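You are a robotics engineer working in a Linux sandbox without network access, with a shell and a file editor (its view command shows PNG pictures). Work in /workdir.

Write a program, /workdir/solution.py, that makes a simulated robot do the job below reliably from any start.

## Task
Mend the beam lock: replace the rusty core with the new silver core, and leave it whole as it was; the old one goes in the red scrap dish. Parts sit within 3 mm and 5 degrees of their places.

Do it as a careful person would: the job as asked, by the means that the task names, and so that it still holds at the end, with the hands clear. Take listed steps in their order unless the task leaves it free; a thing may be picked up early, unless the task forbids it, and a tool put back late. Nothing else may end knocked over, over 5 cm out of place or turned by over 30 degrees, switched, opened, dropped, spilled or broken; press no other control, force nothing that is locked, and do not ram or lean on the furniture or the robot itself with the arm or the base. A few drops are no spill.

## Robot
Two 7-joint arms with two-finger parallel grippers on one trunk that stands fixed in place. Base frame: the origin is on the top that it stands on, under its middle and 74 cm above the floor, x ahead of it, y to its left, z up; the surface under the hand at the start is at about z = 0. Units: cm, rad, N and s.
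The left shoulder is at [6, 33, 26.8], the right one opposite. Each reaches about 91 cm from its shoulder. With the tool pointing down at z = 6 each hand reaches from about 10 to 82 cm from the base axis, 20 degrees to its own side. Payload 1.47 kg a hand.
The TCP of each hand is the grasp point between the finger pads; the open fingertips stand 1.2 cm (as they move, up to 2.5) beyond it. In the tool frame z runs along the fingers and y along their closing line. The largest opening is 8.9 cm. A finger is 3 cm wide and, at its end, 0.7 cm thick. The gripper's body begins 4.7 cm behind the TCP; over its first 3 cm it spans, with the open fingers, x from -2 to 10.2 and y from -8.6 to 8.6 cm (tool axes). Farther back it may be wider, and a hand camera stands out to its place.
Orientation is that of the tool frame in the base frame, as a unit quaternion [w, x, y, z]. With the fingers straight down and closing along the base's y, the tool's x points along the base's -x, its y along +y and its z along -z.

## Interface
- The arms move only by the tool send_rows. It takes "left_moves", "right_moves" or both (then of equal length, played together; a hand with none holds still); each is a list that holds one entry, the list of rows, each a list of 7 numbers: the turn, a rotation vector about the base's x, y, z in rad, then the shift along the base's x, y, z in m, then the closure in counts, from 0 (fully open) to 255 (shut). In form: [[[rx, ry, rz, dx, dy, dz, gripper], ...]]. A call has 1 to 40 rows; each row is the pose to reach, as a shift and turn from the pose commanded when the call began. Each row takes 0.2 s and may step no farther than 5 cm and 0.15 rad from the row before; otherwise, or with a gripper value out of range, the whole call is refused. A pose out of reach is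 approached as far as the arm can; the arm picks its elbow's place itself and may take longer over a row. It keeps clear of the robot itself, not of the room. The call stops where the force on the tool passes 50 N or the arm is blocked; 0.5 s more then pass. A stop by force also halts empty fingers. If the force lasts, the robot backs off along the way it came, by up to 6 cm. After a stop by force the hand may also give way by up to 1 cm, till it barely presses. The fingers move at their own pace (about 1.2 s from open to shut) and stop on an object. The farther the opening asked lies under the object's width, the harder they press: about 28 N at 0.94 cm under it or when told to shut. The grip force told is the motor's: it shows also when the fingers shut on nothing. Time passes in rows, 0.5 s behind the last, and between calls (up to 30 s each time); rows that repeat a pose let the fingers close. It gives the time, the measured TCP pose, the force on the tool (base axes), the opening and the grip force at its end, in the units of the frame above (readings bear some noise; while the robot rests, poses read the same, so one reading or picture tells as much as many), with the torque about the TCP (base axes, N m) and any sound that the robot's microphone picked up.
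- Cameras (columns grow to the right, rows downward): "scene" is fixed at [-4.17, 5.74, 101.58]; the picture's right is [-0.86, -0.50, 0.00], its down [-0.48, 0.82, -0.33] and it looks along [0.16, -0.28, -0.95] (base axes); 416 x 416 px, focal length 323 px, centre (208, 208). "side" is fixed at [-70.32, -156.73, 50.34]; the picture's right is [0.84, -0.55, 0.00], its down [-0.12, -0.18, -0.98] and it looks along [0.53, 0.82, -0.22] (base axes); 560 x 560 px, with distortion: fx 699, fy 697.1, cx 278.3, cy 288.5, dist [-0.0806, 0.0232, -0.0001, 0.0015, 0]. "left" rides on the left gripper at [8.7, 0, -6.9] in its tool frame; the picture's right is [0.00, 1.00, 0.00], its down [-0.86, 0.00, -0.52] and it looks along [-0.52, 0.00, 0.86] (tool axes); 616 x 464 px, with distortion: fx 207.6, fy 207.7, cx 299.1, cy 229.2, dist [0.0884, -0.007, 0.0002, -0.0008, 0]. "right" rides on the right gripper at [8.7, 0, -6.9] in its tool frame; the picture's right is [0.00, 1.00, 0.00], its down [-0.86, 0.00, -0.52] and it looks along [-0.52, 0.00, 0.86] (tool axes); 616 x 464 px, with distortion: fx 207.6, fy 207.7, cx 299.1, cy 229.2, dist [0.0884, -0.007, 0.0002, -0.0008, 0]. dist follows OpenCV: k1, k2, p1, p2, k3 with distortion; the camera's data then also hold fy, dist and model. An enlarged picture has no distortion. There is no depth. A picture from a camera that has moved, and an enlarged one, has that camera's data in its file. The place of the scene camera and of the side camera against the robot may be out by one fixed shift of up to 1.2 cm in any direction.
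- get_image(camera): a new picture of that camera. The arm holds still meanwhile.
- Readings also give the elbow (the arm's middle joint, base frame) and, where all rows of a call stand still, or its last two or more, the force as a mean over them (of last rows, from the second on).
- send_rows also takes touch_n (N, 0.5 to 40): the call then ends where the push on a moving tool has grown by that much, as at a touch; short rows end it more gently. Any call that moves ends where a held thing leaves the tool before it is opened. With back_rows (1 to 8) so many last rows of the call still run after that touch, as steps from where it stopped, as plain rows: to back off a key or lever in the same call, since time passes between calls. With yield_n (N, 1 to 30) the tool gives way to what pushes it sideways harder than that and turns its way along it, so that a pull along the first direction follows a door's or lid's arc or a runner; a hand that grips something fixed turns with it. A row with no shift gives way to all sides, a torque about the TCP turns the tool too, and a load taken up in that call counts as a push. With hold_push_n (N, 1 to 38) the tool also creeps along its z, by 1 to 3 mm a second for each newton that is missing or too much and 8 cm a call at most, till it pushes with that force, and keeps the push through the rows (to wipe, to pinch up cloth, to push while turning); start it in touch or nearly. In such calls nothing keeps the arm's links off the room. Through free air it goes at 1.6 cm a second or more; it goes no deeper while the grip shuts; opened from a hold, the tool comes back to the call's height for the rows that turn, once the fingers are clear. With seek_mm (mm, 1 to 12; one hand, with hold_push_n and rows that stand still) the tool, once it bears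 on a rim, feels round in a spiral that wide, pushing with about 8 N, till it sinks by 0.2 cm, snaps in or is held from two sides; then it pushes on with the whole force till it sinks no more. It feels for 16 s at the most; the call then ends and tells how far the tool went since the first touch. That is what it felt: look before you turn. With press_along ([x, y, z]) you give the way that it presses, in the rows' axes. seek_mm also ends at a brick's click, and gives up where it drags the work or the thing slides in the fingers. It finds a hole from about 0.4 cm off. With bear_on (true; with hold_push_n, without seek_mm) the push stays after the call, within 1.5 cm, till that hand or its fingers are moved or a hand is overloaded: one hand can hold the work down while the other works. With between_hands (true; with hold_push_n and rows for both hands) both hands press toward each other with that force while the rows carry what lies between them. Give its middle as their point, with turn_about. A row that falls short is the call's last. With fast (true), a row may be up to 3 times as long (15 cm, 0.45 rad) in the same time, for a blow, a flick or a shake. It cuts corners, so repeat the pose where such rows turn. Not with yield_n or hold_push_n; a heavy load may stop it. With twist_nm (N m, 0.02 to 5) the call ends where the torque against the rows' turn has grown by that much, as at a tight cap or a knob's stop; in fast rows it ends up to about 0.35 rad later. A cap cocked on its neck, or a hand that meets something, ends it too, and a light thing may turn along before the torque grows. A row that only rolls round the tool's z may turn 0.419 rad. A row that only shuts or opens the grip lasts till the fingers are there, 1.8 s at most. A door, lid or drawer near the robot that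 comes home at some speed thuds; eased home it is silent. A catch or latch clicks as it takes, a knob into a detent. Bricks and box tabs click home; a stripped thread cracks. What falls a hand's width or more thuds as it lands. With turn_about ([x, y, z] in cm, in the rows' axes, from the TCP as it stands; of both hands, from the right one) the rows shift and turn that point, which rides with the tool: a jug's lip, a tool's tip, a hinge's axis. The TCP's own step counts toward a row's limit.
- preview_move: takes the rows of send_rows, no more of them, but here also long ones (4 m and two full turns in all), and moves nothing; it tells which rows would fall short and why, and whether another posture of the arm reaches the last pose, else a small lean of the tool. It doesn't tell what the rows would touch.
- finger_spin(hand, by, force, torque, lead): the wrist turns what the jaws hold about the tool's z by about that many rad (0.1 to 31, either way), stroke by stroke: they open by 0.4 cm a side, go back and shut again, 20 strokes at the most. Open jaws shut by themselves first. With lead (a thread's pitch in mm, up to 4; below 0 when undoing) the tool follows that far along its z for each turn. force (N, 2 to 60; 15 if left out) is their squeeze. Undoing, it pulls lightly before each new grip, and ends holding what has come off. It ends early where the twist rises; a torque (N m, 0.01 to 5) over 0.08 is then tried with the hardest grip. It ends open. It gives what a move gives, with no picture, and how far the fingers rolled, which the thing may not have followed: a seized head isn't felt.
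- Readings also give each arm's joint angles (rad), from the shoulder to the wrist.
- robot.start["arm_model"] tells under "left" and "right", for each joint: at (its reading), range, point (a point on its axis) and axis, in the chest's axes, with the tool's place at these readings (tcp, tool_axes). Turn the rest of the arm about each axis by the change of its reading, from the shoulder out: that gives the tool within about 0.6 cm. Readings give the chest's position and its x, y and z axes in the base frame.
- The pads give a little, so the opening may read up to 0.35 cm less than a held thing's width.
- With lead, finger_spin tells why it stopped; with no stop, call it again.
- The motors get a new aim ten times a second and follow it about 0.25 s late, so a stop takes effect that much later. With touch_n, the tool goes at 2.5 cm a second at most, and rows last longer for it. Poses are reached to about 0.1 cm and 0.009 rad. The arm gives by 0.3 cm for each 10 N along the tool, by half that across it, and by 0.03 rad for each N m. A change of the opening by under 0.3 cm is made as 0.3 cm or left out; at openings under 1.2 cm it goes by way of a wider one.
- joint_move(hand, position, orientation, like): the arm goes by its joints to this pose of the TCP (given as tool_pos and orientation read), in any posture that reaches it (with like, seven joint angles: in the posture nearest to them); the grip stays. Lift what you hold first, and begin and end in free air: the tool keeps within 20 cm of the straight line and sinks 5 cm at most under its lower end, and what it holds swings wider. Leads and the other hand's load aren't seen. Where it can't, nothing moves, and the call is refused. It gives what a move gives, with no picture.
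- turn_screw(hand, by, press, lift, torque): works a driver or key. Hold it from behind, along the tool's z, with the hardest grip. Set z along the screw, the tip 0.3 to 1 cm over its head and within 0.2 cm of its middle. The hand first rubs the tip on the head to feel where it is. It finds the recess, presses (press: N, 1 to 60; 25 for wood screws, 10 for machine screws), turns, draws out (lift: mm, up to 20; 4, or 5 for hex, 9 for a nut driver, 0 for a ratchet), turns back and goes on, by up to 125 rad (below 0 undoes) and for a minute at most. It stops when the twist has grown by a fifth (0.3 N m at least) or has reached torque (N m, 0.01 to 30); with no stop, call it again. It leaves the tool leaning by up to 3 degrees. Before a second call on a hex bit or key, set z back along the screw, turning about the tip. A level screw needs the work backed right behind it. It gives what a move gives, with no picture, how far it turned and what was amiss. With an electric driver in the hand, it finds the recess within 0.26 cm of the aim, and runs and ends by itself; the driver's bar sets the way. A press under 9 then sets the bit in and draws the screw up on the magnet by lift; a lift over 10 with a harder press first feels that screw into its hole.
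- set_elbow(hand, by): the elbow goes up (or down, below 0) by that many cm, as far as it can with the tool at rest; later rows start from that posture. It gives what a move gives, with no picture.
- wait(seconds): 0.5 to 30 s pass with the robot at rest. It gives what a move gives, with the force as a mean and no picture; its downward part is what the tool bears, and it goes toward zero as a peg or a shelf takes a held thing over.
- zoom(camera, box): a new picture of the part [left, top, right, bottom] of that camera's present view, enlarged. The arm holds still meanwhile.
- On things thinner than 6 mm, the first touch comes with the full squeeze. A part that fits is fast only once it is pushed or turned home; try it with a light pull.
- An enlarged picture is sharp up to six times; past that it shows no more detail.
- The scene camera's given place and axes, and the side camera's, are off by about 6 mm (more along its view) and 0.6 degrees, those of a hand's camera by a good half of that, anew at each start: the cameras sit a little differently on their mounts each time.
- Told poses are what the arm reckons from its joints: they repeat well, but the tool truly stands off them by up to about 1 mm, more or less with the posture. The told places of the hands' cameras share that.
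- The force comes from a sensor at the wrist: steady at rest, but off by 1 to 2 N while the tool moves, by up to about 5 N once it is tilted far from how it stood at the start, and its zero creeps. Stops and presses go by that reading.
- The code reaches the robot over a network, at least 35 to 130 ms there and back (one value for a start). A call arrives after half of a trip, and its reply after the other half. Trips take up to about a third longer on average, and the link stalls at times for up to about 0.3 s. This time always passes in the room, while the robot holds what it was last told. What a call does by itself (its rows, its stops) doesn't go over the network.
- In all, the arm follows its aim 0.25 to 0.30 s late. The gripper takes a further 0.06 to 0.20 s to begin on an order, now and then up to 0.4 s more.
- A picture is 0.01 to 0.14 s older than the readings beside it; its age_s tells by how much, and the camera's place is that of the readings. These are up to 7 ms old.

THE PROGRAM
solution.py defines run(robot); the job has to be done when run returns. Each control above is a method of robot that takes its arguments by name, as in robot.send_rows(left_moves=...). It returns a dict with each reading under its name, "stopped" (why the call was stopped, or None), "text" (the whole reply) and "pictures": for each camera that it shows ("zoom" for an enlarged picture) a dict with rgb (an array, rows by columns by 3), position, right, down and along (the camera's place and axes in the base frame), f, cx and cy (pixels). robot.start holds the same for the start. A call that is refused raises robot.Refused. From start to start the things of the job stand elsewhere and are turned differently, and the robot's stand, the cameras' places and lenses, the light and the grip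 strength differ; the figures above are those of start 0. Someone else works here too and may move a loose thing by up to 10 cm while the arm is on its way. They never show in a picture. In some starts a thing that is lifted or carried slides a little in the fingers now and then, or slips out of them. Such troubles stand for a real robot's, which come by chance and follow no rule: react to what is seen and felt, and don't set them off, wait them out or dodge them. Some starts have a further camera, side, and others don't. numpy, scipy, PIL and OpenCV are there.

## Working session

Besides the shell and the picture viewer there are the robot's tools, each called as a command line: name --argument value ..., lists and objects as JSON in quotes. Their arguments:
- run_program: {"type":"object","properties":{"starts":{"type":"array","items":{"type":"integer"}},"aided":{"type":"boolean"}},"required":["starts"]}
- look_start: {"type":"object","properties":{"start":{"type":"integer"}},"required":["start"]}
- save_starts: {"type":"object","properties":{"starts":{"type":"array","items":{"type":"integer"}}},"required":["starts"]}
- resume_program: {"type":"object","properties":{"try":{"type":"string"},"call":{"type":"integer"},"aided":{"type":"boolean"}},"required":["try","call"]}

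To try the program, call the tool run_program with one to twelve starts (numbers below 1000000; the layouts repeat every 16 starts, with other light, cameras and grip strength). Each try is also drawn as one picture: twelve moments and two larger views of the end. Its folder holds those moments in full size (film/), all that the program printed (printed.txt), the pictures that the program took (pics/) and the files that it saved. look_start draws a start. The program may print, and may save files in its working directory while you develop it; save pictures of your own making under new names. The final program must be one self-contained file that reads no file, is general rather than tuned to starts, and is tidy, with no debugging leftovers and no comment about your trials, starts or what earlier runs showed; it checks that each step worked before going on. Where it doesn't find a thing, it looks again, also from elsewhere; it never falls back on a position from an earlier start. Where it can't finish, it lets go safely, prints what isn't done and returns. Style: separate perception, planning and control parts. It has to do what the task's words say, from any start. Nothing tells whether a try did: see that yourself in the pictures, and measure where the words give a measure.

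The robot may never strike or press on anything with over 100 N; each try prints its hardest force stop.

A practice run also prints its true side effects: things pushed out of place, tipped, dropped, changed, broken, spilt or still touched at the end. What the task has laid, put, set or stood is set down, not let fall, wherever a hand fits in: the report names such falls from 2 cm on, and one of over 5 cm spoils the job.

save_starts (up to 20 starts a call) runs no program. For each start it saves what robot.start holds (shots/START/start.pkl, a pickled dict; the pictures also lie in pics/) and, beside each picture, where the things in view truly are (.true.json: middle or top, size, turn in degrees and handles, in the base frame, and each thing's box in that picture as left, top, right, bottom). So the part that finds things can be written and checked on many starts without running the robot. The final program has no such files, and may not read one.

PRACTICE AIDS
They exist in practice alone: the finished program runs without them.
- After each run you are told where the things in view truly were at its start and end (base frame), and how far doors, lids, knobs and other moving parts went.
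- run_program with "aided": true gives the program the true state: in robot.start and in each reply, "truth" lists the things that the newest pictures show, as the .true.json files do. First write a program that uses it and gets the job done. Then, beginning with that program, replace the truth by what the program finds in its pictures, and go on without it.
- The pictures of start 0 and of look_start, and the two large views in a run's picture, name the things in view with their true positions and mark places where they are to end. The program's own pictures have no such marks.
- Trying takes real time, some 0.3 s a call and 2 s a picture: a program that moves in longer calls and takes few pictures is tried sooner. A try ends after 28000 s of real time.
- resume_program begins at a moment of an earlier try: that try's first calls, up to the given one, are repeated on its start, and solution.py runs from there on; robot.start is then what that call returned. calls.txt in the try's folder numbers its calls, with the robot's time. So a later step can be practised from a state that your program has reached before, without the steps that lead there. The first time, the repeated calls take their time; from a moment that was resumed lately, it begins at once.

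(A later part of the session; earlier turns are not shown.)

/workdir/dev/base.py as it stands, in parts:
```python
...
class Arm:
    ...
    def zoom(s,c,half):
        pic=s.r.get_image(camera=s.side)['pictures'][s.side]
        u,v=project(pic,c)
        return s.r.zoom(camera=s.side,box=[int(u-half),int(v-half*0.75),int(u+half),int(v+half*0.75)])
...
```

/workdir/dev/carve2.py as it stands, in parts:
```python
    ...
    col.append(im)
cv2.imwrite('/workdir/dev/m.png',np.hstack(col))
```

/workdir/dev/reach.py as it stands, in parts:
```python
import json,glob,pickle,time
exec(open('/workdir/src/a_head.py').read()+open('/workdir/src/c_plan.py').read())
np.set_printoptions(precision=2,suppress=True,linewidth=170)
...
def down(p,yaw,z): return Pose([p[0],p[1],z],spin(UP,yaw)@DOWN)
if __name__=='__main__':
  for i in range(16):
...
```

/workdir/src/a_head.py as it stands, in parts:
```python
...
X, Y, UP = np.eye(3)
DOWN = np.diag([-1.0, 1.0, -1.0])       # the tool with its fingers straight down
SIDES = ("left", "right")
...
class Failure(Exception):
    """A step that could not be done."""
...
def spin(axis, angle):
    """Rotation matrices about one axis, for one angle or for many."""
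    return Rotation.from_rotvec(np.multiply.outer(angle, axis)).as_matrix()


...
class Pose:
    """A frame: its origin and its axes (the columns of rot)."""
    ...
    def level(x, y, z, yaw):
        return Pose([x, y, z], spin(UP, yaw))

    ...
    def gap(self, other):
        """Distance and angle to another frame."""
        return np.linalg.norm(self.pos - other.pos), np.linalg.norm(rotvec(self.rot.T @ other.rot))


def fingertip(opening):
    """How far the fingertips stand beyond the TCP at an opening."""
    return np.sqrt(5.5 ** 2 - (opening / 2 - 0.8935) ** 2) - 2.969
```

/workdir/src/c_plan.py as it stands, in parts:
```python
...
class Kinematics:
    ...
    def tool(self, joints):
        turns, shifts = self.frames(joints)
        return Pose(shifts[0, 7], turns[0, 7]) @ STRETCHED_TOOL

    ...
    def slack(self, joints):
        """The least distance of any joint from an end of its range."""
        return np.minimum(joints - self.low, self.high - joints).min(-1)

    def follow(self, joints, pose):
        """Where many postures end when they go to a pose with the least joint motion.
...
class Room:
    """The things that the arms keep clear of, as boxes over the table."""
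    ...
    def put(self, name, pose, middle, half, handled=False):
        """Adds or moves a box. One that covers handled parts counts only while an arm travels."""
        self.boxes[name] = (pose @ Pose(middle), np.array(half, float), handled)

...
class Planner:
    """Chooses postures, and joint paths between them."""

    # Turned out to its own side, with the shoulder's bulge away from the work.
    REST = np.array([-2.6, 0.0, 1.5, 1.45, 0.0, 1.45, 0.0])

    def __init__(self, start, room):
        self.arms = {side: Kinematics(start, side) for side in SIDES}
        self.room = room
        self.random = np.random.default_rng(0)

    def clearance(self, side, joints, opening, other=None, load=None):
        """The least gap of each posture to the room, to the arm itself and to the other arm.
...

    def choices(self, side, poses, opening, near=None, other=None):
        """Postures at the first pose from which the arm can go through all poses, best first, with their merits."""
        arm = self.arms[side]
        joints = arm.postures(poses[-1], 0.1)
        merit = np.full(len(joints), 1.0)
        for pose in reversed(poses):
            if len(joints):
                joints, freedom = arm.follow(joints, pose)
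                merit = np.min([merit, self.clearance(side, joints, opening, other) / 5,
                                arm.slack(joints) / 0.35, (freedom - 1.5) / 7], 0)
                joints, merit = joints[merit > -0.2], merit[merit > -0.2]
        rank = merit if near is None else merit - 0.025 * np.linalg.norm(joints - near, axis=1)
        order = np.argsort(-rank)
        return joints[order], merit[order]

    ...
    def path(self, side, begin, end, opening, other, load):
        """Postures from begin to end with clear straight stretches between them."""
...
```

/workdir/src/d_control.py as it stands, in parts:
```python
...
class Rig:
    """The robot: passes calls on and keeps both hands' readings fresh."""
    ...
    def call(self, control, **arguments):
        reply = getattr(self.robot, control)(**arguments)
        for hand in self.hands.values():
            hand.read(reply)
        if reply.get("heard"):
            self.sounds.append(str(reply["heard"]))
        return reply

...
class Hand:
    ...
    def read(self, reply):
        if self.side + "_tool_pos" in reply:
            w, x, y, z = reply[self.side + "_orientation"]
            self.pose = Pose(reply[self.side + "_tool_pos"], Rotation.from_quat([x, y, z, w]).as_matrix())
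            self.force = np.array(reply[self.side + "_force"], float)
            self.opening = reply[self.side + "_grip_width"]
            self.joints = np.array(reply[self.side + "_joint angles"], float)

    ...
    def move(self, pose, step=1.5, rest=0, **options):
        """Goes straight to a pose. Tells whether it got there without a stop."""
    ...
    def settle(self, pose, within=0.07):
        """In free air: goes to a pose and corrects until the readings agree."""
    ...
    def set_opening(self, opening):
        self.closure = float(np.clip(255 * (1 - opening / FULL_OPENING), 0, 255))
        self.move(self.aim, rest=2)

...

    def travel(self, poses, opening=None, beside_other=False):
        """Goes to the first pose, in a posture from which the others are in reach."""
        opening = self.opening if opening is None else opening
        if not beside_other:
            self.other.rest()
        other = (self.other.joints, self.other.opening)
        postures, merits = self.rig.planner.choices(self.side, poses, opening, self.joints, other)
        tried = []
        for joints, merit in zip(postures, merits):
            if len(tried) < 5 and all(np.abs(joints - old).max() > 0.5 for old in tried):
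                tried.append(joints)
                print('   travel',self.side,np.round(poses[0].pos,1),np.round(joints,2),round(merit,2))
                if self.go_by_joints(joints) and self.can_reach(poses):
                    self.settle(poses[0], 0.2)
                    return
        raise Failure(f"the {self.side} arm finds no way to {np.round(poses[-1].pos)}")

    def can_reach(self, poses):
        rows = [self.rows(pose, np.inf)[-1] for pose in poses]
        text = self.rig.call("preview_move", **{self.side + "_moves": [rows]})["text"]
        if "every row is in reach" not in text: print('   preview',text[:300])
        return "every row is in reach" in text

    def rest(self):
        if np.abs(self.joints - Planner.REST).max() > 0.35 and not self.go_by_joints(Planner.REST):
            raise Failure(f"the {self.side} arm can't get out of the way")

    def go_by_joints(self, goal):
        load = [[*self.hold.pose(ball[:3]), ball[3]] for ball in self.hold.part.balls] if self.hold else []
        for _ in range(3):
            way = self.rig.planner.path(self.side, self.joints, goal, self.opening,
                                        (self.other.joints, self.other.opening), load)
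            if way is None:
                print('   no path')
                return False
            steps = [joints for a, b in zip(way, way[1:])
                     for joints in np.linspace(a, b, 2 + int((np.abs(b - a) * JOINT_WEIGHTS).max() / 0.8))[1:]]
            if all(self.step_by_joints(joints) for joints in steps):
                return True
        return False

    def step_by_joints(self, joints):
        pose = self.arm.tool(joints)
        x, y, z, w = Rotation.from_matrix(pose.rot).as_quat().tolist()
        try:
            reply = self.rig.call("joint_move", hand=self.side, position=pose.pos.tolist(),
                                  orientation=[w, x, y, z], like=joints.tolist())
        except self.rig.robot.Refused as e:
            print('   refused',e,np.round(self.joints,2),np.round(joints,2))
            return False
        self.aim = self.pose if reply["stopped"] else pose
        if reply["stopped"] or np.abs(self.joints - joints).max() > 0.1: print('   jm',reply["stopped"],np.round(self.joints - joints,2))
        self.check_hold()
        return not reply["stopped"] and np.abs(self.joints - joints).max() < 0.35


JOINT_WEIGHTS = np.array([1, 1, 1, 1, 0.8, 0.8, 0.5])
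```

```bash
cd /workdir; python - <<'E'
s=open('/workdir/src/c_plan.py').read()
s=s.replace("REST = np.array([-2.6, 0.0, 1.5, 1.45, 0.0, 1.45, 0.0])","REST = np.array([-2.4, 0.4, 1.2, 1.7, -0.35, 1.5, 0.0])")
s=s.replace('''    def choices(self, side, poses, opening, near=None, other=None):
        """Postures at the first pose from which the arm can go through all poses, best first, with their merits."""
        arm = self.arms[side]
        joints = arm.postures(poses[-1], 0.1)
        merit = np.full(len(joints), 1.0)
        for pose in reversed(poses):
            if len(joints):
                joints, freedom = arm.follow(joints, pose)
                merit = np.min([merit, self.clearance(side, joints, opening, other) / 5,
                                arm.slack(joints) / 0.35, (freedom - 1.5) / 7], 0)
                joints, merit = joints[merit > -0.2], merit[merit > -0.2]
        rank = merit if near is None else merit - 0.025 * np.linalg.norm(joints - near, axis=1)
''','''    def rate(self, side, joints, poses, opening, other):
        """Takes postures through some poses. Gives where the usable ones end, and their merits."""
        arm, merit = self.arms[side], np.ones(len(joints))
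        for pose in poses:
            if len(joints):
                joints, freedom = arm.follow(joints, pose)
                merit = np.min([merit, self.clearance(side, joints, opening, other) / 5, arm.slack(joints) / 0.35,
                                (freedom - 1.5) / 7, (1.7 - np.abs(joints[:, 1])) / 0.7], 0)
                joints, merit = joints[merit > -0.2], merit[merit > -0.2]
        return joints, merit

    def choices(self, side, poses, opening, near=None, other=None):
        """Postures at the first pose from which the arm can go through all poses, best first, with their merits."""
        joints, merit = self.rate(side, self.arms[side].postures(poses[-1], 0.1), poses[::-1], opening, other)
        rank = merit - 0.1 * np.abs(joints[:, 1])
        if near is not None:
            rank -= 0.025 * np.linalg.norm(joints - near, axis=1)
''')
open('/workdir/src/c_plan.py','w').write(s)
s=open('/workdir/src/d_control.py').read()
a=s.index('    def travel('); b=s.index('    def step_by_joints')
s=s[:a]+'''    def travel(self, poses, opening=None, beside_other=False):
        """Goes to the first pose, in a posture from which the others are in reach."""
        planner, opening = self.rig.planner, self.opening if opening is None else opening
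        if not beside_other:
            self.other.rest()
        other = (self.other.joints, self.other.opening)
        postures, merits = planner.choices(self.side, poses, opening, self.joints, other)
        tried = []
        for joints, merit in zip(postures, merits):
            if len(tried) < 5 and all(np.abs(joints - old).max() > 0.5 for old in tried):
                tried.append(joints)
                print('   travel',self.side,np.round(poses[0].pos,1),np.round(joints,2),round(merit,2))
                if not self.go_by_joints(joints):
                    continue
                got = planner.rate(self.side, self.joints[None], poses, opening, other)[1].max(initial=-1)
                if got > min(merit - 0.2, 0.4) and self.can_reach(poses):
                    self.settle(poses[0], 0.2)
                    return
                print('   got',got)
        raise Failure(f"the {self.side} arm finds no way to {np.round(poses[-1].pos)}")

    def can_reach(self, poses):
        rows = [self.rows(pose, np.inf)[-1] for pose in poses]
        text = self.rig.call("preview_move", **{self.side + "_moves": [rows]})["text"]
        if "every row is in reach" not in text: print('   preview',text[:300])
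        return "every row is in reach" in text

    def rest(self):
        if self.pose.gap(self.arm.tool(Planner.REST))[0] > 3 and not self.go_by_joints(Planner.REST):
            raise Failure(f"the {self.side} arm can't get out of the way")

    def go_by_joints(self, goal):
        """Takes the tool to where a posture has it; plans anew where the arm strays from the path."""
        load = [[*self.hold.pose(ball[:3]), ball[3]] for ball in self.hold.part.balls] if self.hold else []
        for _ in range(6):
            way = self.rig.planner.path(self.side, self.joints, goal, self.opening,
                                        (self.other.joints, self.other.opening), load)
            if way is None:
                print('   no path')
                return False
            steps = [joints for a, b in zip(way, way[1:])
                     for joints in np.linspace(a, b, 2 + int((np.abs(b - a) * JOINT_WEIGHTS).max() / 0.8))[1:]]
            if all(self.step_by_joints(joints) for joints in steps):
                break
        distance, angle = self.pose.gap(self.arm.tool(goal))
        return distance < 1 and angle < 0.05

'''+s[b:]
s=s.replace("np.abs(self.joints - joints).max() > 0.1: print","np.abs(self.joints - joints).max() > 0.3: print").replace("np.abs(self.joints - joints).max() < 0.35","np.abs(self.joints - joints).max() < 0.5")
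open('/workdir/src/d_control.py','w').write(s)
E
cat > dev/aid.py <<'E'

import pickle
np.set_printoptions(precision=2,suppress=True)
def lev(t,z=0): return Pose.level(*t['centre'][:2],z,np.radians(t['yaw']))
def down(p,yaw,z): return Pose([p[0],p[1],z],spin(UP,yaw)@DOWN)
def proj(pic,P):
    d=np.asarray(P,float)-pic['position']; z=d@pic['along']; x=d@pic['right']/z; y=d@pic['down']/z
    r2=x*x+y*y; k=1+pic['dist'][0]*r2+pic['dist'][1]*r2*r2
    return np.array([pic['f']*x*k+pic['cx'],pic['f']*y*k+pic['cy']]),z
LOG=[];T={};FULL={}
def shot(h,tag,c=None,size=None):
    robot=h.rig.robot
    o=robot.get_image(camera=h.side); pic=o['pictures'][h.side]
    for t in o['truth']: T[t['name']]=t
    if c is not None:
        (u,v),z=proj(pic,c); half=max(52,size*pic['f']/z)
        pic=robot.zoom(camera=h.side,box=[int(u-half),int(v-half*.753),int(u+half),int(v+half*.753)])['pictures']['zoom']
    pic=dict(pic); pic['rgb']=cv2.imencode('.png',pic['rgb'])[1]
    LOG.append(dict(tag=tag,side=h.side,pic=pic,pos=h.pose.pos,rot=h.pose.rot,opening=h.opening,truth=o['truth'],other=(h.other.pose.pos,h.other.pose.rot,h.other.opening)))
def dump(): pickle.dump(LOG,open('log.pkl','wb'))
def begin(robot):
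    room=Room(); P=Planner(robot.start,room); rig=Rig(robot,P)
    for t in robot.start['truth']: T[t['name']]=t
    room.put('board',Pose([44,0,0]),[0,0,13],[12,60,13])
    for h in rig.hands.values(): h.move(Pose([h.pose.pos[0],h.pose.pos[1],38],DOWN),step=4)
    for side,s in(('left',1),('right',-1)):
        h=rig.hands[side]
        for y in(14,44):
            h.travel([down([30,s*y],0,37)]); shot(h,'survey')
        for w in(7.5,4.5,1.5):
            h.set_opening(w)
            for sg in(-1,1): shot(h,'finger',h.pose([0,sg*w/2,fingertip(w)-0.8]),3.2)
    lock=lev(T['carrier beam']); room.put('beam',lock,[0,0,2.5],[19.8,5.5,2.5]); room.put('housing',lock,[0,0,4.25],[3.2,4.8,4.25]); room.put('foot',lock,[14,0,4.2],[5,5,4.2]); room.put('parts',lock,[0,0,9],[2,4.2,2.5],True)
    lf=lev(T['beam lock leaflet']); room.put('board',lf@Pose([0,-9.65,0],spin(X,-0.47)),[0,3,15],[21,3,15])
    return room,P,rig,lock
E
cat > dev/e15.py <<'E'
def run(robot):
  try:
    room,P,rig,lock=begin(robot)
    st=lev(T['core stand']); c=T['new silver core']; d=T['red scrap dish']['centre']
    L=[('lock',lock.pos,lock.yaw,11.7,8,7.5,6),('lock',lock.pos,lock.yaw+np.pi/2,10.3,8,7.5,7),('sK',st([3.4,-2,0]),st.yaw,6.4,2,2,7),('new',c['centre'],np.radians(c['yaw']),3,3,c['centre'][2],3),('new',c['centre'],np.radians(c['yaw']+90),3,3,c['centre'][2],3),('dish',d,np.pi/2,6,3,2,10)]
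    for n,p,yaw,z,w,zo,size in L:
        opts=[(P.merit(side,[down(p,yaw+a,z+7),down(p,yaw+a,z)],w),side,a) for side in SIDES for a in(0,np.pi)]
        m,side,a=max(opts); h=rig.hands[side]
        try:
            h.set_opening(w); h.travel([down(p,yaw+a,z+7),down(p,yaw+a,z)],w); shot(h,n,[p[0],p[1],zo],size)
        except Failure as e: print('  FAIL',n,e)
    print('t',h.reply['t'])
  finally: dump()
E
cat src/a_head.py src/c_plan.py src/d_control.py dev/aid.py dev/e15.py > solution.py
cat > dev/show.py <<'E'
import sys,pickle,numpy as np,cv2,glob
def load(path):
    L=pickle.load(open(path,'rb'))
    for r in L: r['pic']['rgb']=cv2.imdecode(r['pic']['rgb'],1)
    return L
def sheet(ims,cols=4,scale=0.75,out='/workdir/dev/m.png'):
    cells=[]
    for tag,im in ims:
        c=np.zeros((464,616,3),np.uint8); im=im[::-1,::-1]
        if im.shape[0]>464 or im.shape[1]>616: f=min(464/im.shape[0],616/im.shape[1]); im=cv2.resize(im,None,fx=f,fy=f,interpolation=cv2.INTER_AREA)
        h,w=min(464,im.shape[0]),min(616,im.shape[1]); c[:h,:w]=im[:h,:w]
        cv2.putText(c,tag,(5,22),0,0.7,(255,255,0),2); cells.append(c)
    while len(cells)%cols: cells.append(np.zeros_like(cells[0]))
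    W=np.vstack([np.hstack(cells[k:k+cols]) for k in range(0,len(cells),cols)])
    cv2.imwrite(out,cv2.resize(W,None,fx=scale,fy=scale,interpolation=cv2.INTER_AREA)[...,::-1])
if __name__=='__main__':
    ims=[]
    for p in sorted(glob.glob(f'/workdir/runs/{sys.argv[1]}/log.pkl')):
        for i,r in enumerate(load(p)):
            if any(r['tag'].startswith(a) or a==str(i) for a in sys.argv[4:]): ims.append((f"{p.split('/')[-2][9:]}:{i} {r['tag']}",r['pic']['rgb']))
    sheet(ims,int(sys.argv[2]),float(sys.argv[3]))
E
```

```text
(no output)
```

run_program --starts '[15,6,13,11]' --aided true

```text
start 15: the program crashed; ended at 42 s after 41 calls; force stops 6, the hardest at 82 N; side effects: none; picture: runs/016_start15/film.png
truly, at the start (base frame, cm): carrier beam middle [18.4, 6.0, 4.2], turned -77.0 degrees; new silver core middle [19.2, 43.4, 1.8], turned -32.0 degrees; retaining plate middle [18.4, 6.0, 8.1], turned -77.0 degrees; ring pin middle [21.1, 6.6, 8.5], turned -77.0 degrees; blue key middle [18.4, 6.0, 8.8], turned -77.0 degrees; scrap dish top [20.5, -27.7, 0.4], turned -71.0 degrees; beam lock leaflet middle [43.7, 10.8, 13.3], turned -103.0 degrees; core stand middle [18.7, 37.2, 1.2], turned -82.0 degrees; red scrap dish middle [20.5, -27.7, 1.5], turned -71.0 degrees
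truly, at the end (base frame, cm): carrier beam middle [18.4, 6.0, 4.2], turned -77.0 degrees; new silver core middle [19.2, 43.4, 1.8], turned -32.0 degrees; retaining plate middle [18.4, 6.0, 8.1], turned -77.0 degrees; ring pin middle [21.1, 6.6, 8.5], turned -77.0 degrees; blue key middle [18.4, 6.0, 8.8], turned -77.0 degrees; rusty core middle [18.4, 6.0, 6.9], turned -77.0 degrees; scrap dish top [20.5, -27.7, 0.4], turned -71.0 degrees; green t-shirt middle [31.3, -54.7, 4.1], its own corners (two of the hem, then the upper outer ends) [[44.4, -54.8, 0.3], [29.7, -57.1, 0.2], [41.0, -44.2, 0.1], [39.8, -61.4, 0.1]], the middle of its top edge [18.3, -52.1, 0.8], 13% lying open; core stand middle [18.7, 37.2, 1.2], turned -82.0 degrees
   travel left [30. 14. 37.] [ 1.17 -0.61 -0.33  2.14 -0.19  1.58 -2.25] 1.0
   travel left [30. 44. 37.] [-0.56 -0.71  0.08  2.24  0.05  1.62  2.65] 1.0
   jm stopped (left hand): the force on the tool passed its limit at 74 N (the readings are from after the stop); the commanded pose is now the measured one [ 0.55 -0.33 -0.43  0.19  0.13 -0.03  0.53]
   jm stopped (left hand): the force on the tool passed its limit at 67 N (the readings are from after the stop); the commanded pose is now the measured one [ 0.52 -0.37 -0.43  0.23  0.15 -0.09  0.44]
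   jm stopped (left hand): the force on the tool passed its limit at 65 N (the readings are from after the stop); the commanded pose is now the measured one [ 0.49 -0.4  -0.43  0.27  0.17 -0.13  0.35]
   jm stopped (left hand): the force on the tool passed its limit at 65 N (the readings are from after the stop); the commanded pose is now the measured one [ 0.48 -0.43 -0.43  0.3   0.19 -0.18  0.26]
   jm stopped (left hand): the force on the tool passed its limit at 74 N (the readings are from after the stop); the commanded pose is now the measured one [ 0.46 -0.48 -0.44  0.36  0.2  -0.25  0.18]
   jm stopped (left hand): the force on the tool passed its limit at 82 N (the readings are from after the stop); the commanded pose is now the measured one [ 0.44 -0.52 -0.45  0.4   0.22 -0.32  0.09]
Traceback (most recent call last):
  File "solution.py", line 584, in run
    room,P,rig,lock=begin(robot)
                    ~~~~~^^^^^^^
  File "solution.py", line 575, in begin
    h.travel([down([30,s*y],0,37)]); shot(h,'survey')
    ~~~~~~~~^^^^^^^^^^^^^^^^^^^^^^^
  File "solution.py", line 488, in travel
    self.other.rest()
    ~~~~~~~~~~~~~~~^^
  File "solution.py", line 513, in rest
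    raise Failure(f"the {self.side} arm can't get out of the way")
<run_path>.Failure: the left arm can't get out of the way

start 6: the program crashed; ended at 43 s after 41 calls; force stops 6, the hardest at 101 N; side effects: none; picture: runs/016_start6/film.png
truly, at the start (base frame, cm): carrier beam middle [14.5, -4.4, 4.2], turned -96.0 degrees; new silver core middle [28.3, 28.3, 0.8], turned -41.0 degrees; retaining plate middle [14.5, -4.4, 8.1], turned -96.0 degrees; ring pin middle [17.3, -4.7, 8.5], turned -96.0 degrees; blue key middle [14.5, -4.4, 8.8], turned -96.0 degrees; scrap dish top [18.4, -35.0, 0.4], turned -100.0 degrees; beam lock leaflet middle [42.6, -7.1, 13.3], turned -93.0 degrees; core stand middle [21.4, 27.9, 1.2], turned -99.0 degrees; red scrap dish middle [18.4, -35.0, 1.5], turned -100.0 degrees
truly, at the end (base frame, cm): carrier beam middle [14.5, -4.4, 4.2], turned -96.0 degrees; new silver core middle [28.3, 28.3, 0.8], turned -41.0 degrees; retaining plate middle [14.5, -4.4, 8.1], turned -96.0 degrees; ring pin middle [17.3, -4.7, 8.5], turned -96.0 degrees; blue key middle [14.5, -4.4, 8.8], turned -96.0 degrees; scrap dish top [18.4, -35.0, 0.4], turned -100.0 degrees; green t-shirt middle [31.3, -64.7, 4.1], its own corners (two of the hem, then the upper outer ends) [[44.4, -64.8, 0.3], [29.7, -67.1, 0.2], [40.9, -54.2, 0.1], [39.8, -71.4, 0.1]], the middle of its top edge [18.2, -62.1, 0.8], 13% lying open
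   travel left [30. 14. 37.] [ 0.71 -0.57 -0.03  2.15 -0.02  1.56 -2.45] 1.0
   travel left [30. 44. 37.] [-0.56 -0.71  0.08  2.24  0.05  1.62  2.65] 1.0
   jm stopped (left hand): the force on the tool passed its limit at 101 N (the readings are from after the stop); the commanded pose is now the measured one [ 0.37 -0.18 -0.24  0.08  0.06  0.04  0.46]
   jm stopped (left hand): the force on the tool passed its limit at 88 N (the readings are from after the stop); the commanded pose is now the measured one [ 0.46 -0.31 -0.3   0.19  0.09 -0.02  0.57]
   jm stopped (left hand): the force on the tool passed its limit at 78 N (the readings are from after the stop); the commanded pose is now the measured one [ 0.46 -0.31 -0.31  0.19  0.09 -0.03  0.54]
   jm stopped (left hand): the force on the tool passed its limit at 68 N (the readings are from after the stop); the commanded pose is now the measured one [ 0.47 -0.33 -0.32  0.21  0.09 -0.05  0.52]
   jm stopped (left hand): the force on the tool passed its limit at 69 N (the readings are from after the stop); the commanded pose is now the measured one [ 0.47 -0.33 -0.32  0.22  0.08 -0.06  0.5 ]
   jm stopped (left hand): the force on the tool passed its limit at 86 N (the readings are from after the stop); the commanded pose is now the measured one [ 0.42 -0.39 -0.29  0.27  0.08 -0.13  0.47]
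Traceback (most recent call last):
  File "solution.py", line 584, in run
    room,P,rig,lock=begin(robot)
                    ~~~~~^^^^^^^
  File "solution.py", line 575, in begin
    h.travel([down([30,s*y],0,37)]); shot(h,'survey')
    ~~~~~~~~^^^^^^^^^^^^^^^^^^^^^^^
  File "solution.py", line 488, in travel
    self.other.rest()
    ~~~~~~~~~~~~~~~^^
  File "solution.py", line 513, in rest
    raise Failure(f"the {self.side} arm can't get out of the way")
<run_path>.Failure: the left arm can't get out of the way

start 13: the program ran to its end; ended at 151 s after 131 calls; force stops 0; side effects: none; picture: runs/016_start13/film.png
truly, at the start (base frame, cm): carrier beam middle [20.1, 17.5, 4.2], turned -96.0 degrees; new silver core middle [21.8, 56.3, 0.9], turned 111.0 degrees; retaining plate middle [20.1, 17.5, 8.1], turned -96.0 degrees; ring pin middle [22.9, 17.2, 8.5], turned -96.0 degrees; blue key middle [20.1, 17.5, 8.8], turned -96.0 degrees; rusty core middle [20.1, 17.5, 6.9], turned -96.0 degrees; scrap dish top [20.2, -13.5, 0.4], turned -63.0 degrees; beam lock leaflet middle [43.3, 11.1, 13.3], turned -102.0 degrees; core stand middle [17.6, 48.9, 1.2], turned -100.0 degrees; red scrap dish middle [20.2, -13.5, 1.5], turned -63.0 degrees
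truly, at the end (base frame, cm): carrier beam middle [20.1, 17.5, 4.2], turned -96.0 degrees; new silver core middle [21.8, 56.3, 0.9], turned 111.0 degrees; retaining plate middle [20.1, 17.5, 8.1], turned -96.0 degrees; ring pin middle [22.9, 17.2, 8.5], turned -96.0 degrees; blue key middle [20.1, 17.5, 8.8], turned -96.0 degrees; rusty core middle [20.1, 17.5, 6.9], turned -96.0 degrees; scrap dish top [20.2, -13.5, 0.4], turned -63.0 degrees; red scrap dish middle [20.2, -13.5, 1.5], turned -63.0 degrees; beam lock leaflet middle [43.3, 11.1, 13.3], turned -102.0 degrees; green t-shirt middle [31.3, -44.7, 4.1], its own corners (two of the hem, then the upper outer ends) [[44.4, -44.8, 0.3], [29.7, -47.1, 0.2], [41.0, -34.2, 0.1], [39.8, -51.4, 0.1]], the middle of its top edge [18.3, -42.1, 0.8], 13% lying open; core stand middle [17.6, 48.9, 1.2], turned -100.0 degrees
   travel left [30. 14. 37.] [ 0.71 -0.57 -0.03  2.15 -0.02  1.56 -2.45] 1.0
   travel left [30. 44. 37.] [-0.56 -0.71  0.08  2.24  0.05  1.62  2.65] 1.0
   travel right [ 30. -14.  37.] [-1.77  0.66  2.69  2.14 -0.27  1.61 -2.15] 1.0
   travel right [ 30. -44.  37.] [-0.93 -0.76  0.3   2.23  0.21  1.65  2.45] 1.0
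   travel right [20.1 17.5 18.7] [-0.95 -0.37  2.14  1.88  0.36  1.08  2.72] 0.91
   travel right [20.1 17.5 17.3] [-1.37 -0.26  2.63  1.91  0.15  1.    1.3 ] 1.0
   travel left [15.  45.9 13.4] [ 0.31 -0.79 -0.8   2.81  2.51 -1.04 -1.72] 0.73
   travel left [21.8 56.3 10. ] [ 0.87 -0.69 -1.48  2.45  2.27 -0.98 -1.21] 1.0
   travel left [21.8 56.3 10. ] [ 0.87 -0.73 -1.47  2.46  2.24 -1.    0.4 ] 1.0
   travel right [ 20.2 -13.5  13. ] [ 2.42  0.8  -1.93  2.57 -2.29 -1.1   1.45] 1.0
t 150.5

start 11: the program crashed; ended at 35 s after 36 calls; force stops 6, the hardest at 83 N; side effects: none; picture: runs/016_start11/film.png
truly, at the start (base frame, cm): carrier beam middle [20.9, -23.7, 4.2], turned -85.0 degrees; new silver core middle [24.2, 8.0, 1.8], turned -86.0 degrees; retaining plate middle [20.9, -23.7, 8.1], turned -85.0 degrees; ring pin middle [23.7, -23.4, 8.5], turned -85.0 degrees; blue key middle [20.9, -23.7, 8.8], turned -85.0 degrees; rusty core middle [20.9, -23.7, 6.9], turned -85.0 degrees; scrap dish top [12.8, -56.4, 0.4], turned -119.0 degrees; beam lock leaflet middle [45.8, -27.0, 13.3], turned -78.0 degrees; core stand middle [20.7, 8.7, 1.2], turned -97.0 degrees; red scrap dish middle [12.8, -56.4, 1.5], turned -119.0 degrees; green t-shirt middle [31.3, -84.7, 4.1], its own corners (two of the hem, then the upper outer ends) [[44.4, -84.8, 0.3], [29.7, -87.1, 0.2], [41.0, -74.2, 0.1], [39.8, -91.4, 0.1]], the middle of its top edge [18.3, -82.1, 0.8], 13% lying open
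truly, at the end (base frame, cm): carrier beam middle [20.9, -23.7, 4.2], turned -85.0 degrees; new silver core middle [24.2, 8.0, 1.8], turned -86.0 degrees; retaining plate middle [20.9, -23.7, 8.1], turned -85.0 degrees; ring pin middle [23.7, -23.4, 8.5], turned -85.0 degrees; blue key middle [20.9, -23.7, 8.8], turned -85.0 degrees; scrap dish top [12.8, -56.4, 0.4], turned -119.0 degrees; green t-shirt middle [31.3, -84.7, 4.1], its own corners (two of the hem, then the upper outer ends) [[44.4, -84.8, 0.3], [29.7, -87.1, 0.2], [41.0, -74.2, 0.1], [39.8, -91.4, 0.1]], the middle of its top edge [18.3, -82.1, 0.8], 13% lying open; red scrap dish middle [12.8, -56.4, 1.5], turned -119.0 degrees
   travel left [30. 14. 37.] [ 0.71 -0.57 -0.03  2.15 -0.02  1.56 -2.45] 1.0
   travel left [30. 44. 37.] [-0.56 -0.71  0.08  2.24  0.05  1.62  2.65] 1.0
   jm stopped (left hand): the force on the tool passed its limit at 75 N (the readings are from after the stop); the commanded pose is now the measured one [ 0.44 -0.29 -0.26  0.14  0.09 -0.    0.58]
   jm stopped (left hand): the force on the tool passed its limit at 83 N (the readings are from after the stop); the commanded pose is now the measured one [ 0.69 -0.52 -0.38  0.26  0.15  0.    0.99]
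   jm stopped (left hand): the force on the tool passed its limit at 67 N (the readings are from after the stop); the commanded pose is now the measured one [ 0.67 -0.51 -0.37  0.26  0.15  0.01  0.98]
   jm stopped (left hand): the force on the tool passed its limit at 69 N (the readings are from after the stop); the commanded pose is now the measured one [ 0.65 -0.53 -0.35  0.27  0.15  0.    0.98]
   jm stopped (left hand): the force on the tool passed its limit at 69 N (the readings are from after the stop); the commanded pose is now the measured one [ 0.63 -0.54 -0.33  0.28  0.15 -0.01  0.96]
   jm stopped (left hand): the force on the tool passed its limit at 64 N (the readings are from after the stop); the commanded pose is now the measured one [ 0.62 -0.55 -0.32  0.29  0.15 -0.02  0.95]
Traceback (most recent call last):
  File "solution.py", line 584, in run
    room,P,rig,lock=begin(robot)
                    ~~~~~^^^^^^^
  File "solution.py", line 575, in begin
    h.travel([down([30,s*y],0,37)]); shot(h,'survey')
    ~~~~~~~~^^^^^^^^^^^^^^^^^^^^^^^
  File "solution.py", line 488, in travel
    self.other.rest()
    ~~~~~~~~~~~~~~~^^
  File "solution.py", line 513, in rest
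    raise Failure(f"the {self.side} arm can't get out of the way")
<run_path>.Failure: the left arm can't get out of the way
```

```bash
cd /workdir; python dev/show.py '016_*' 4 0.75 new
```

```text
(no output)
```

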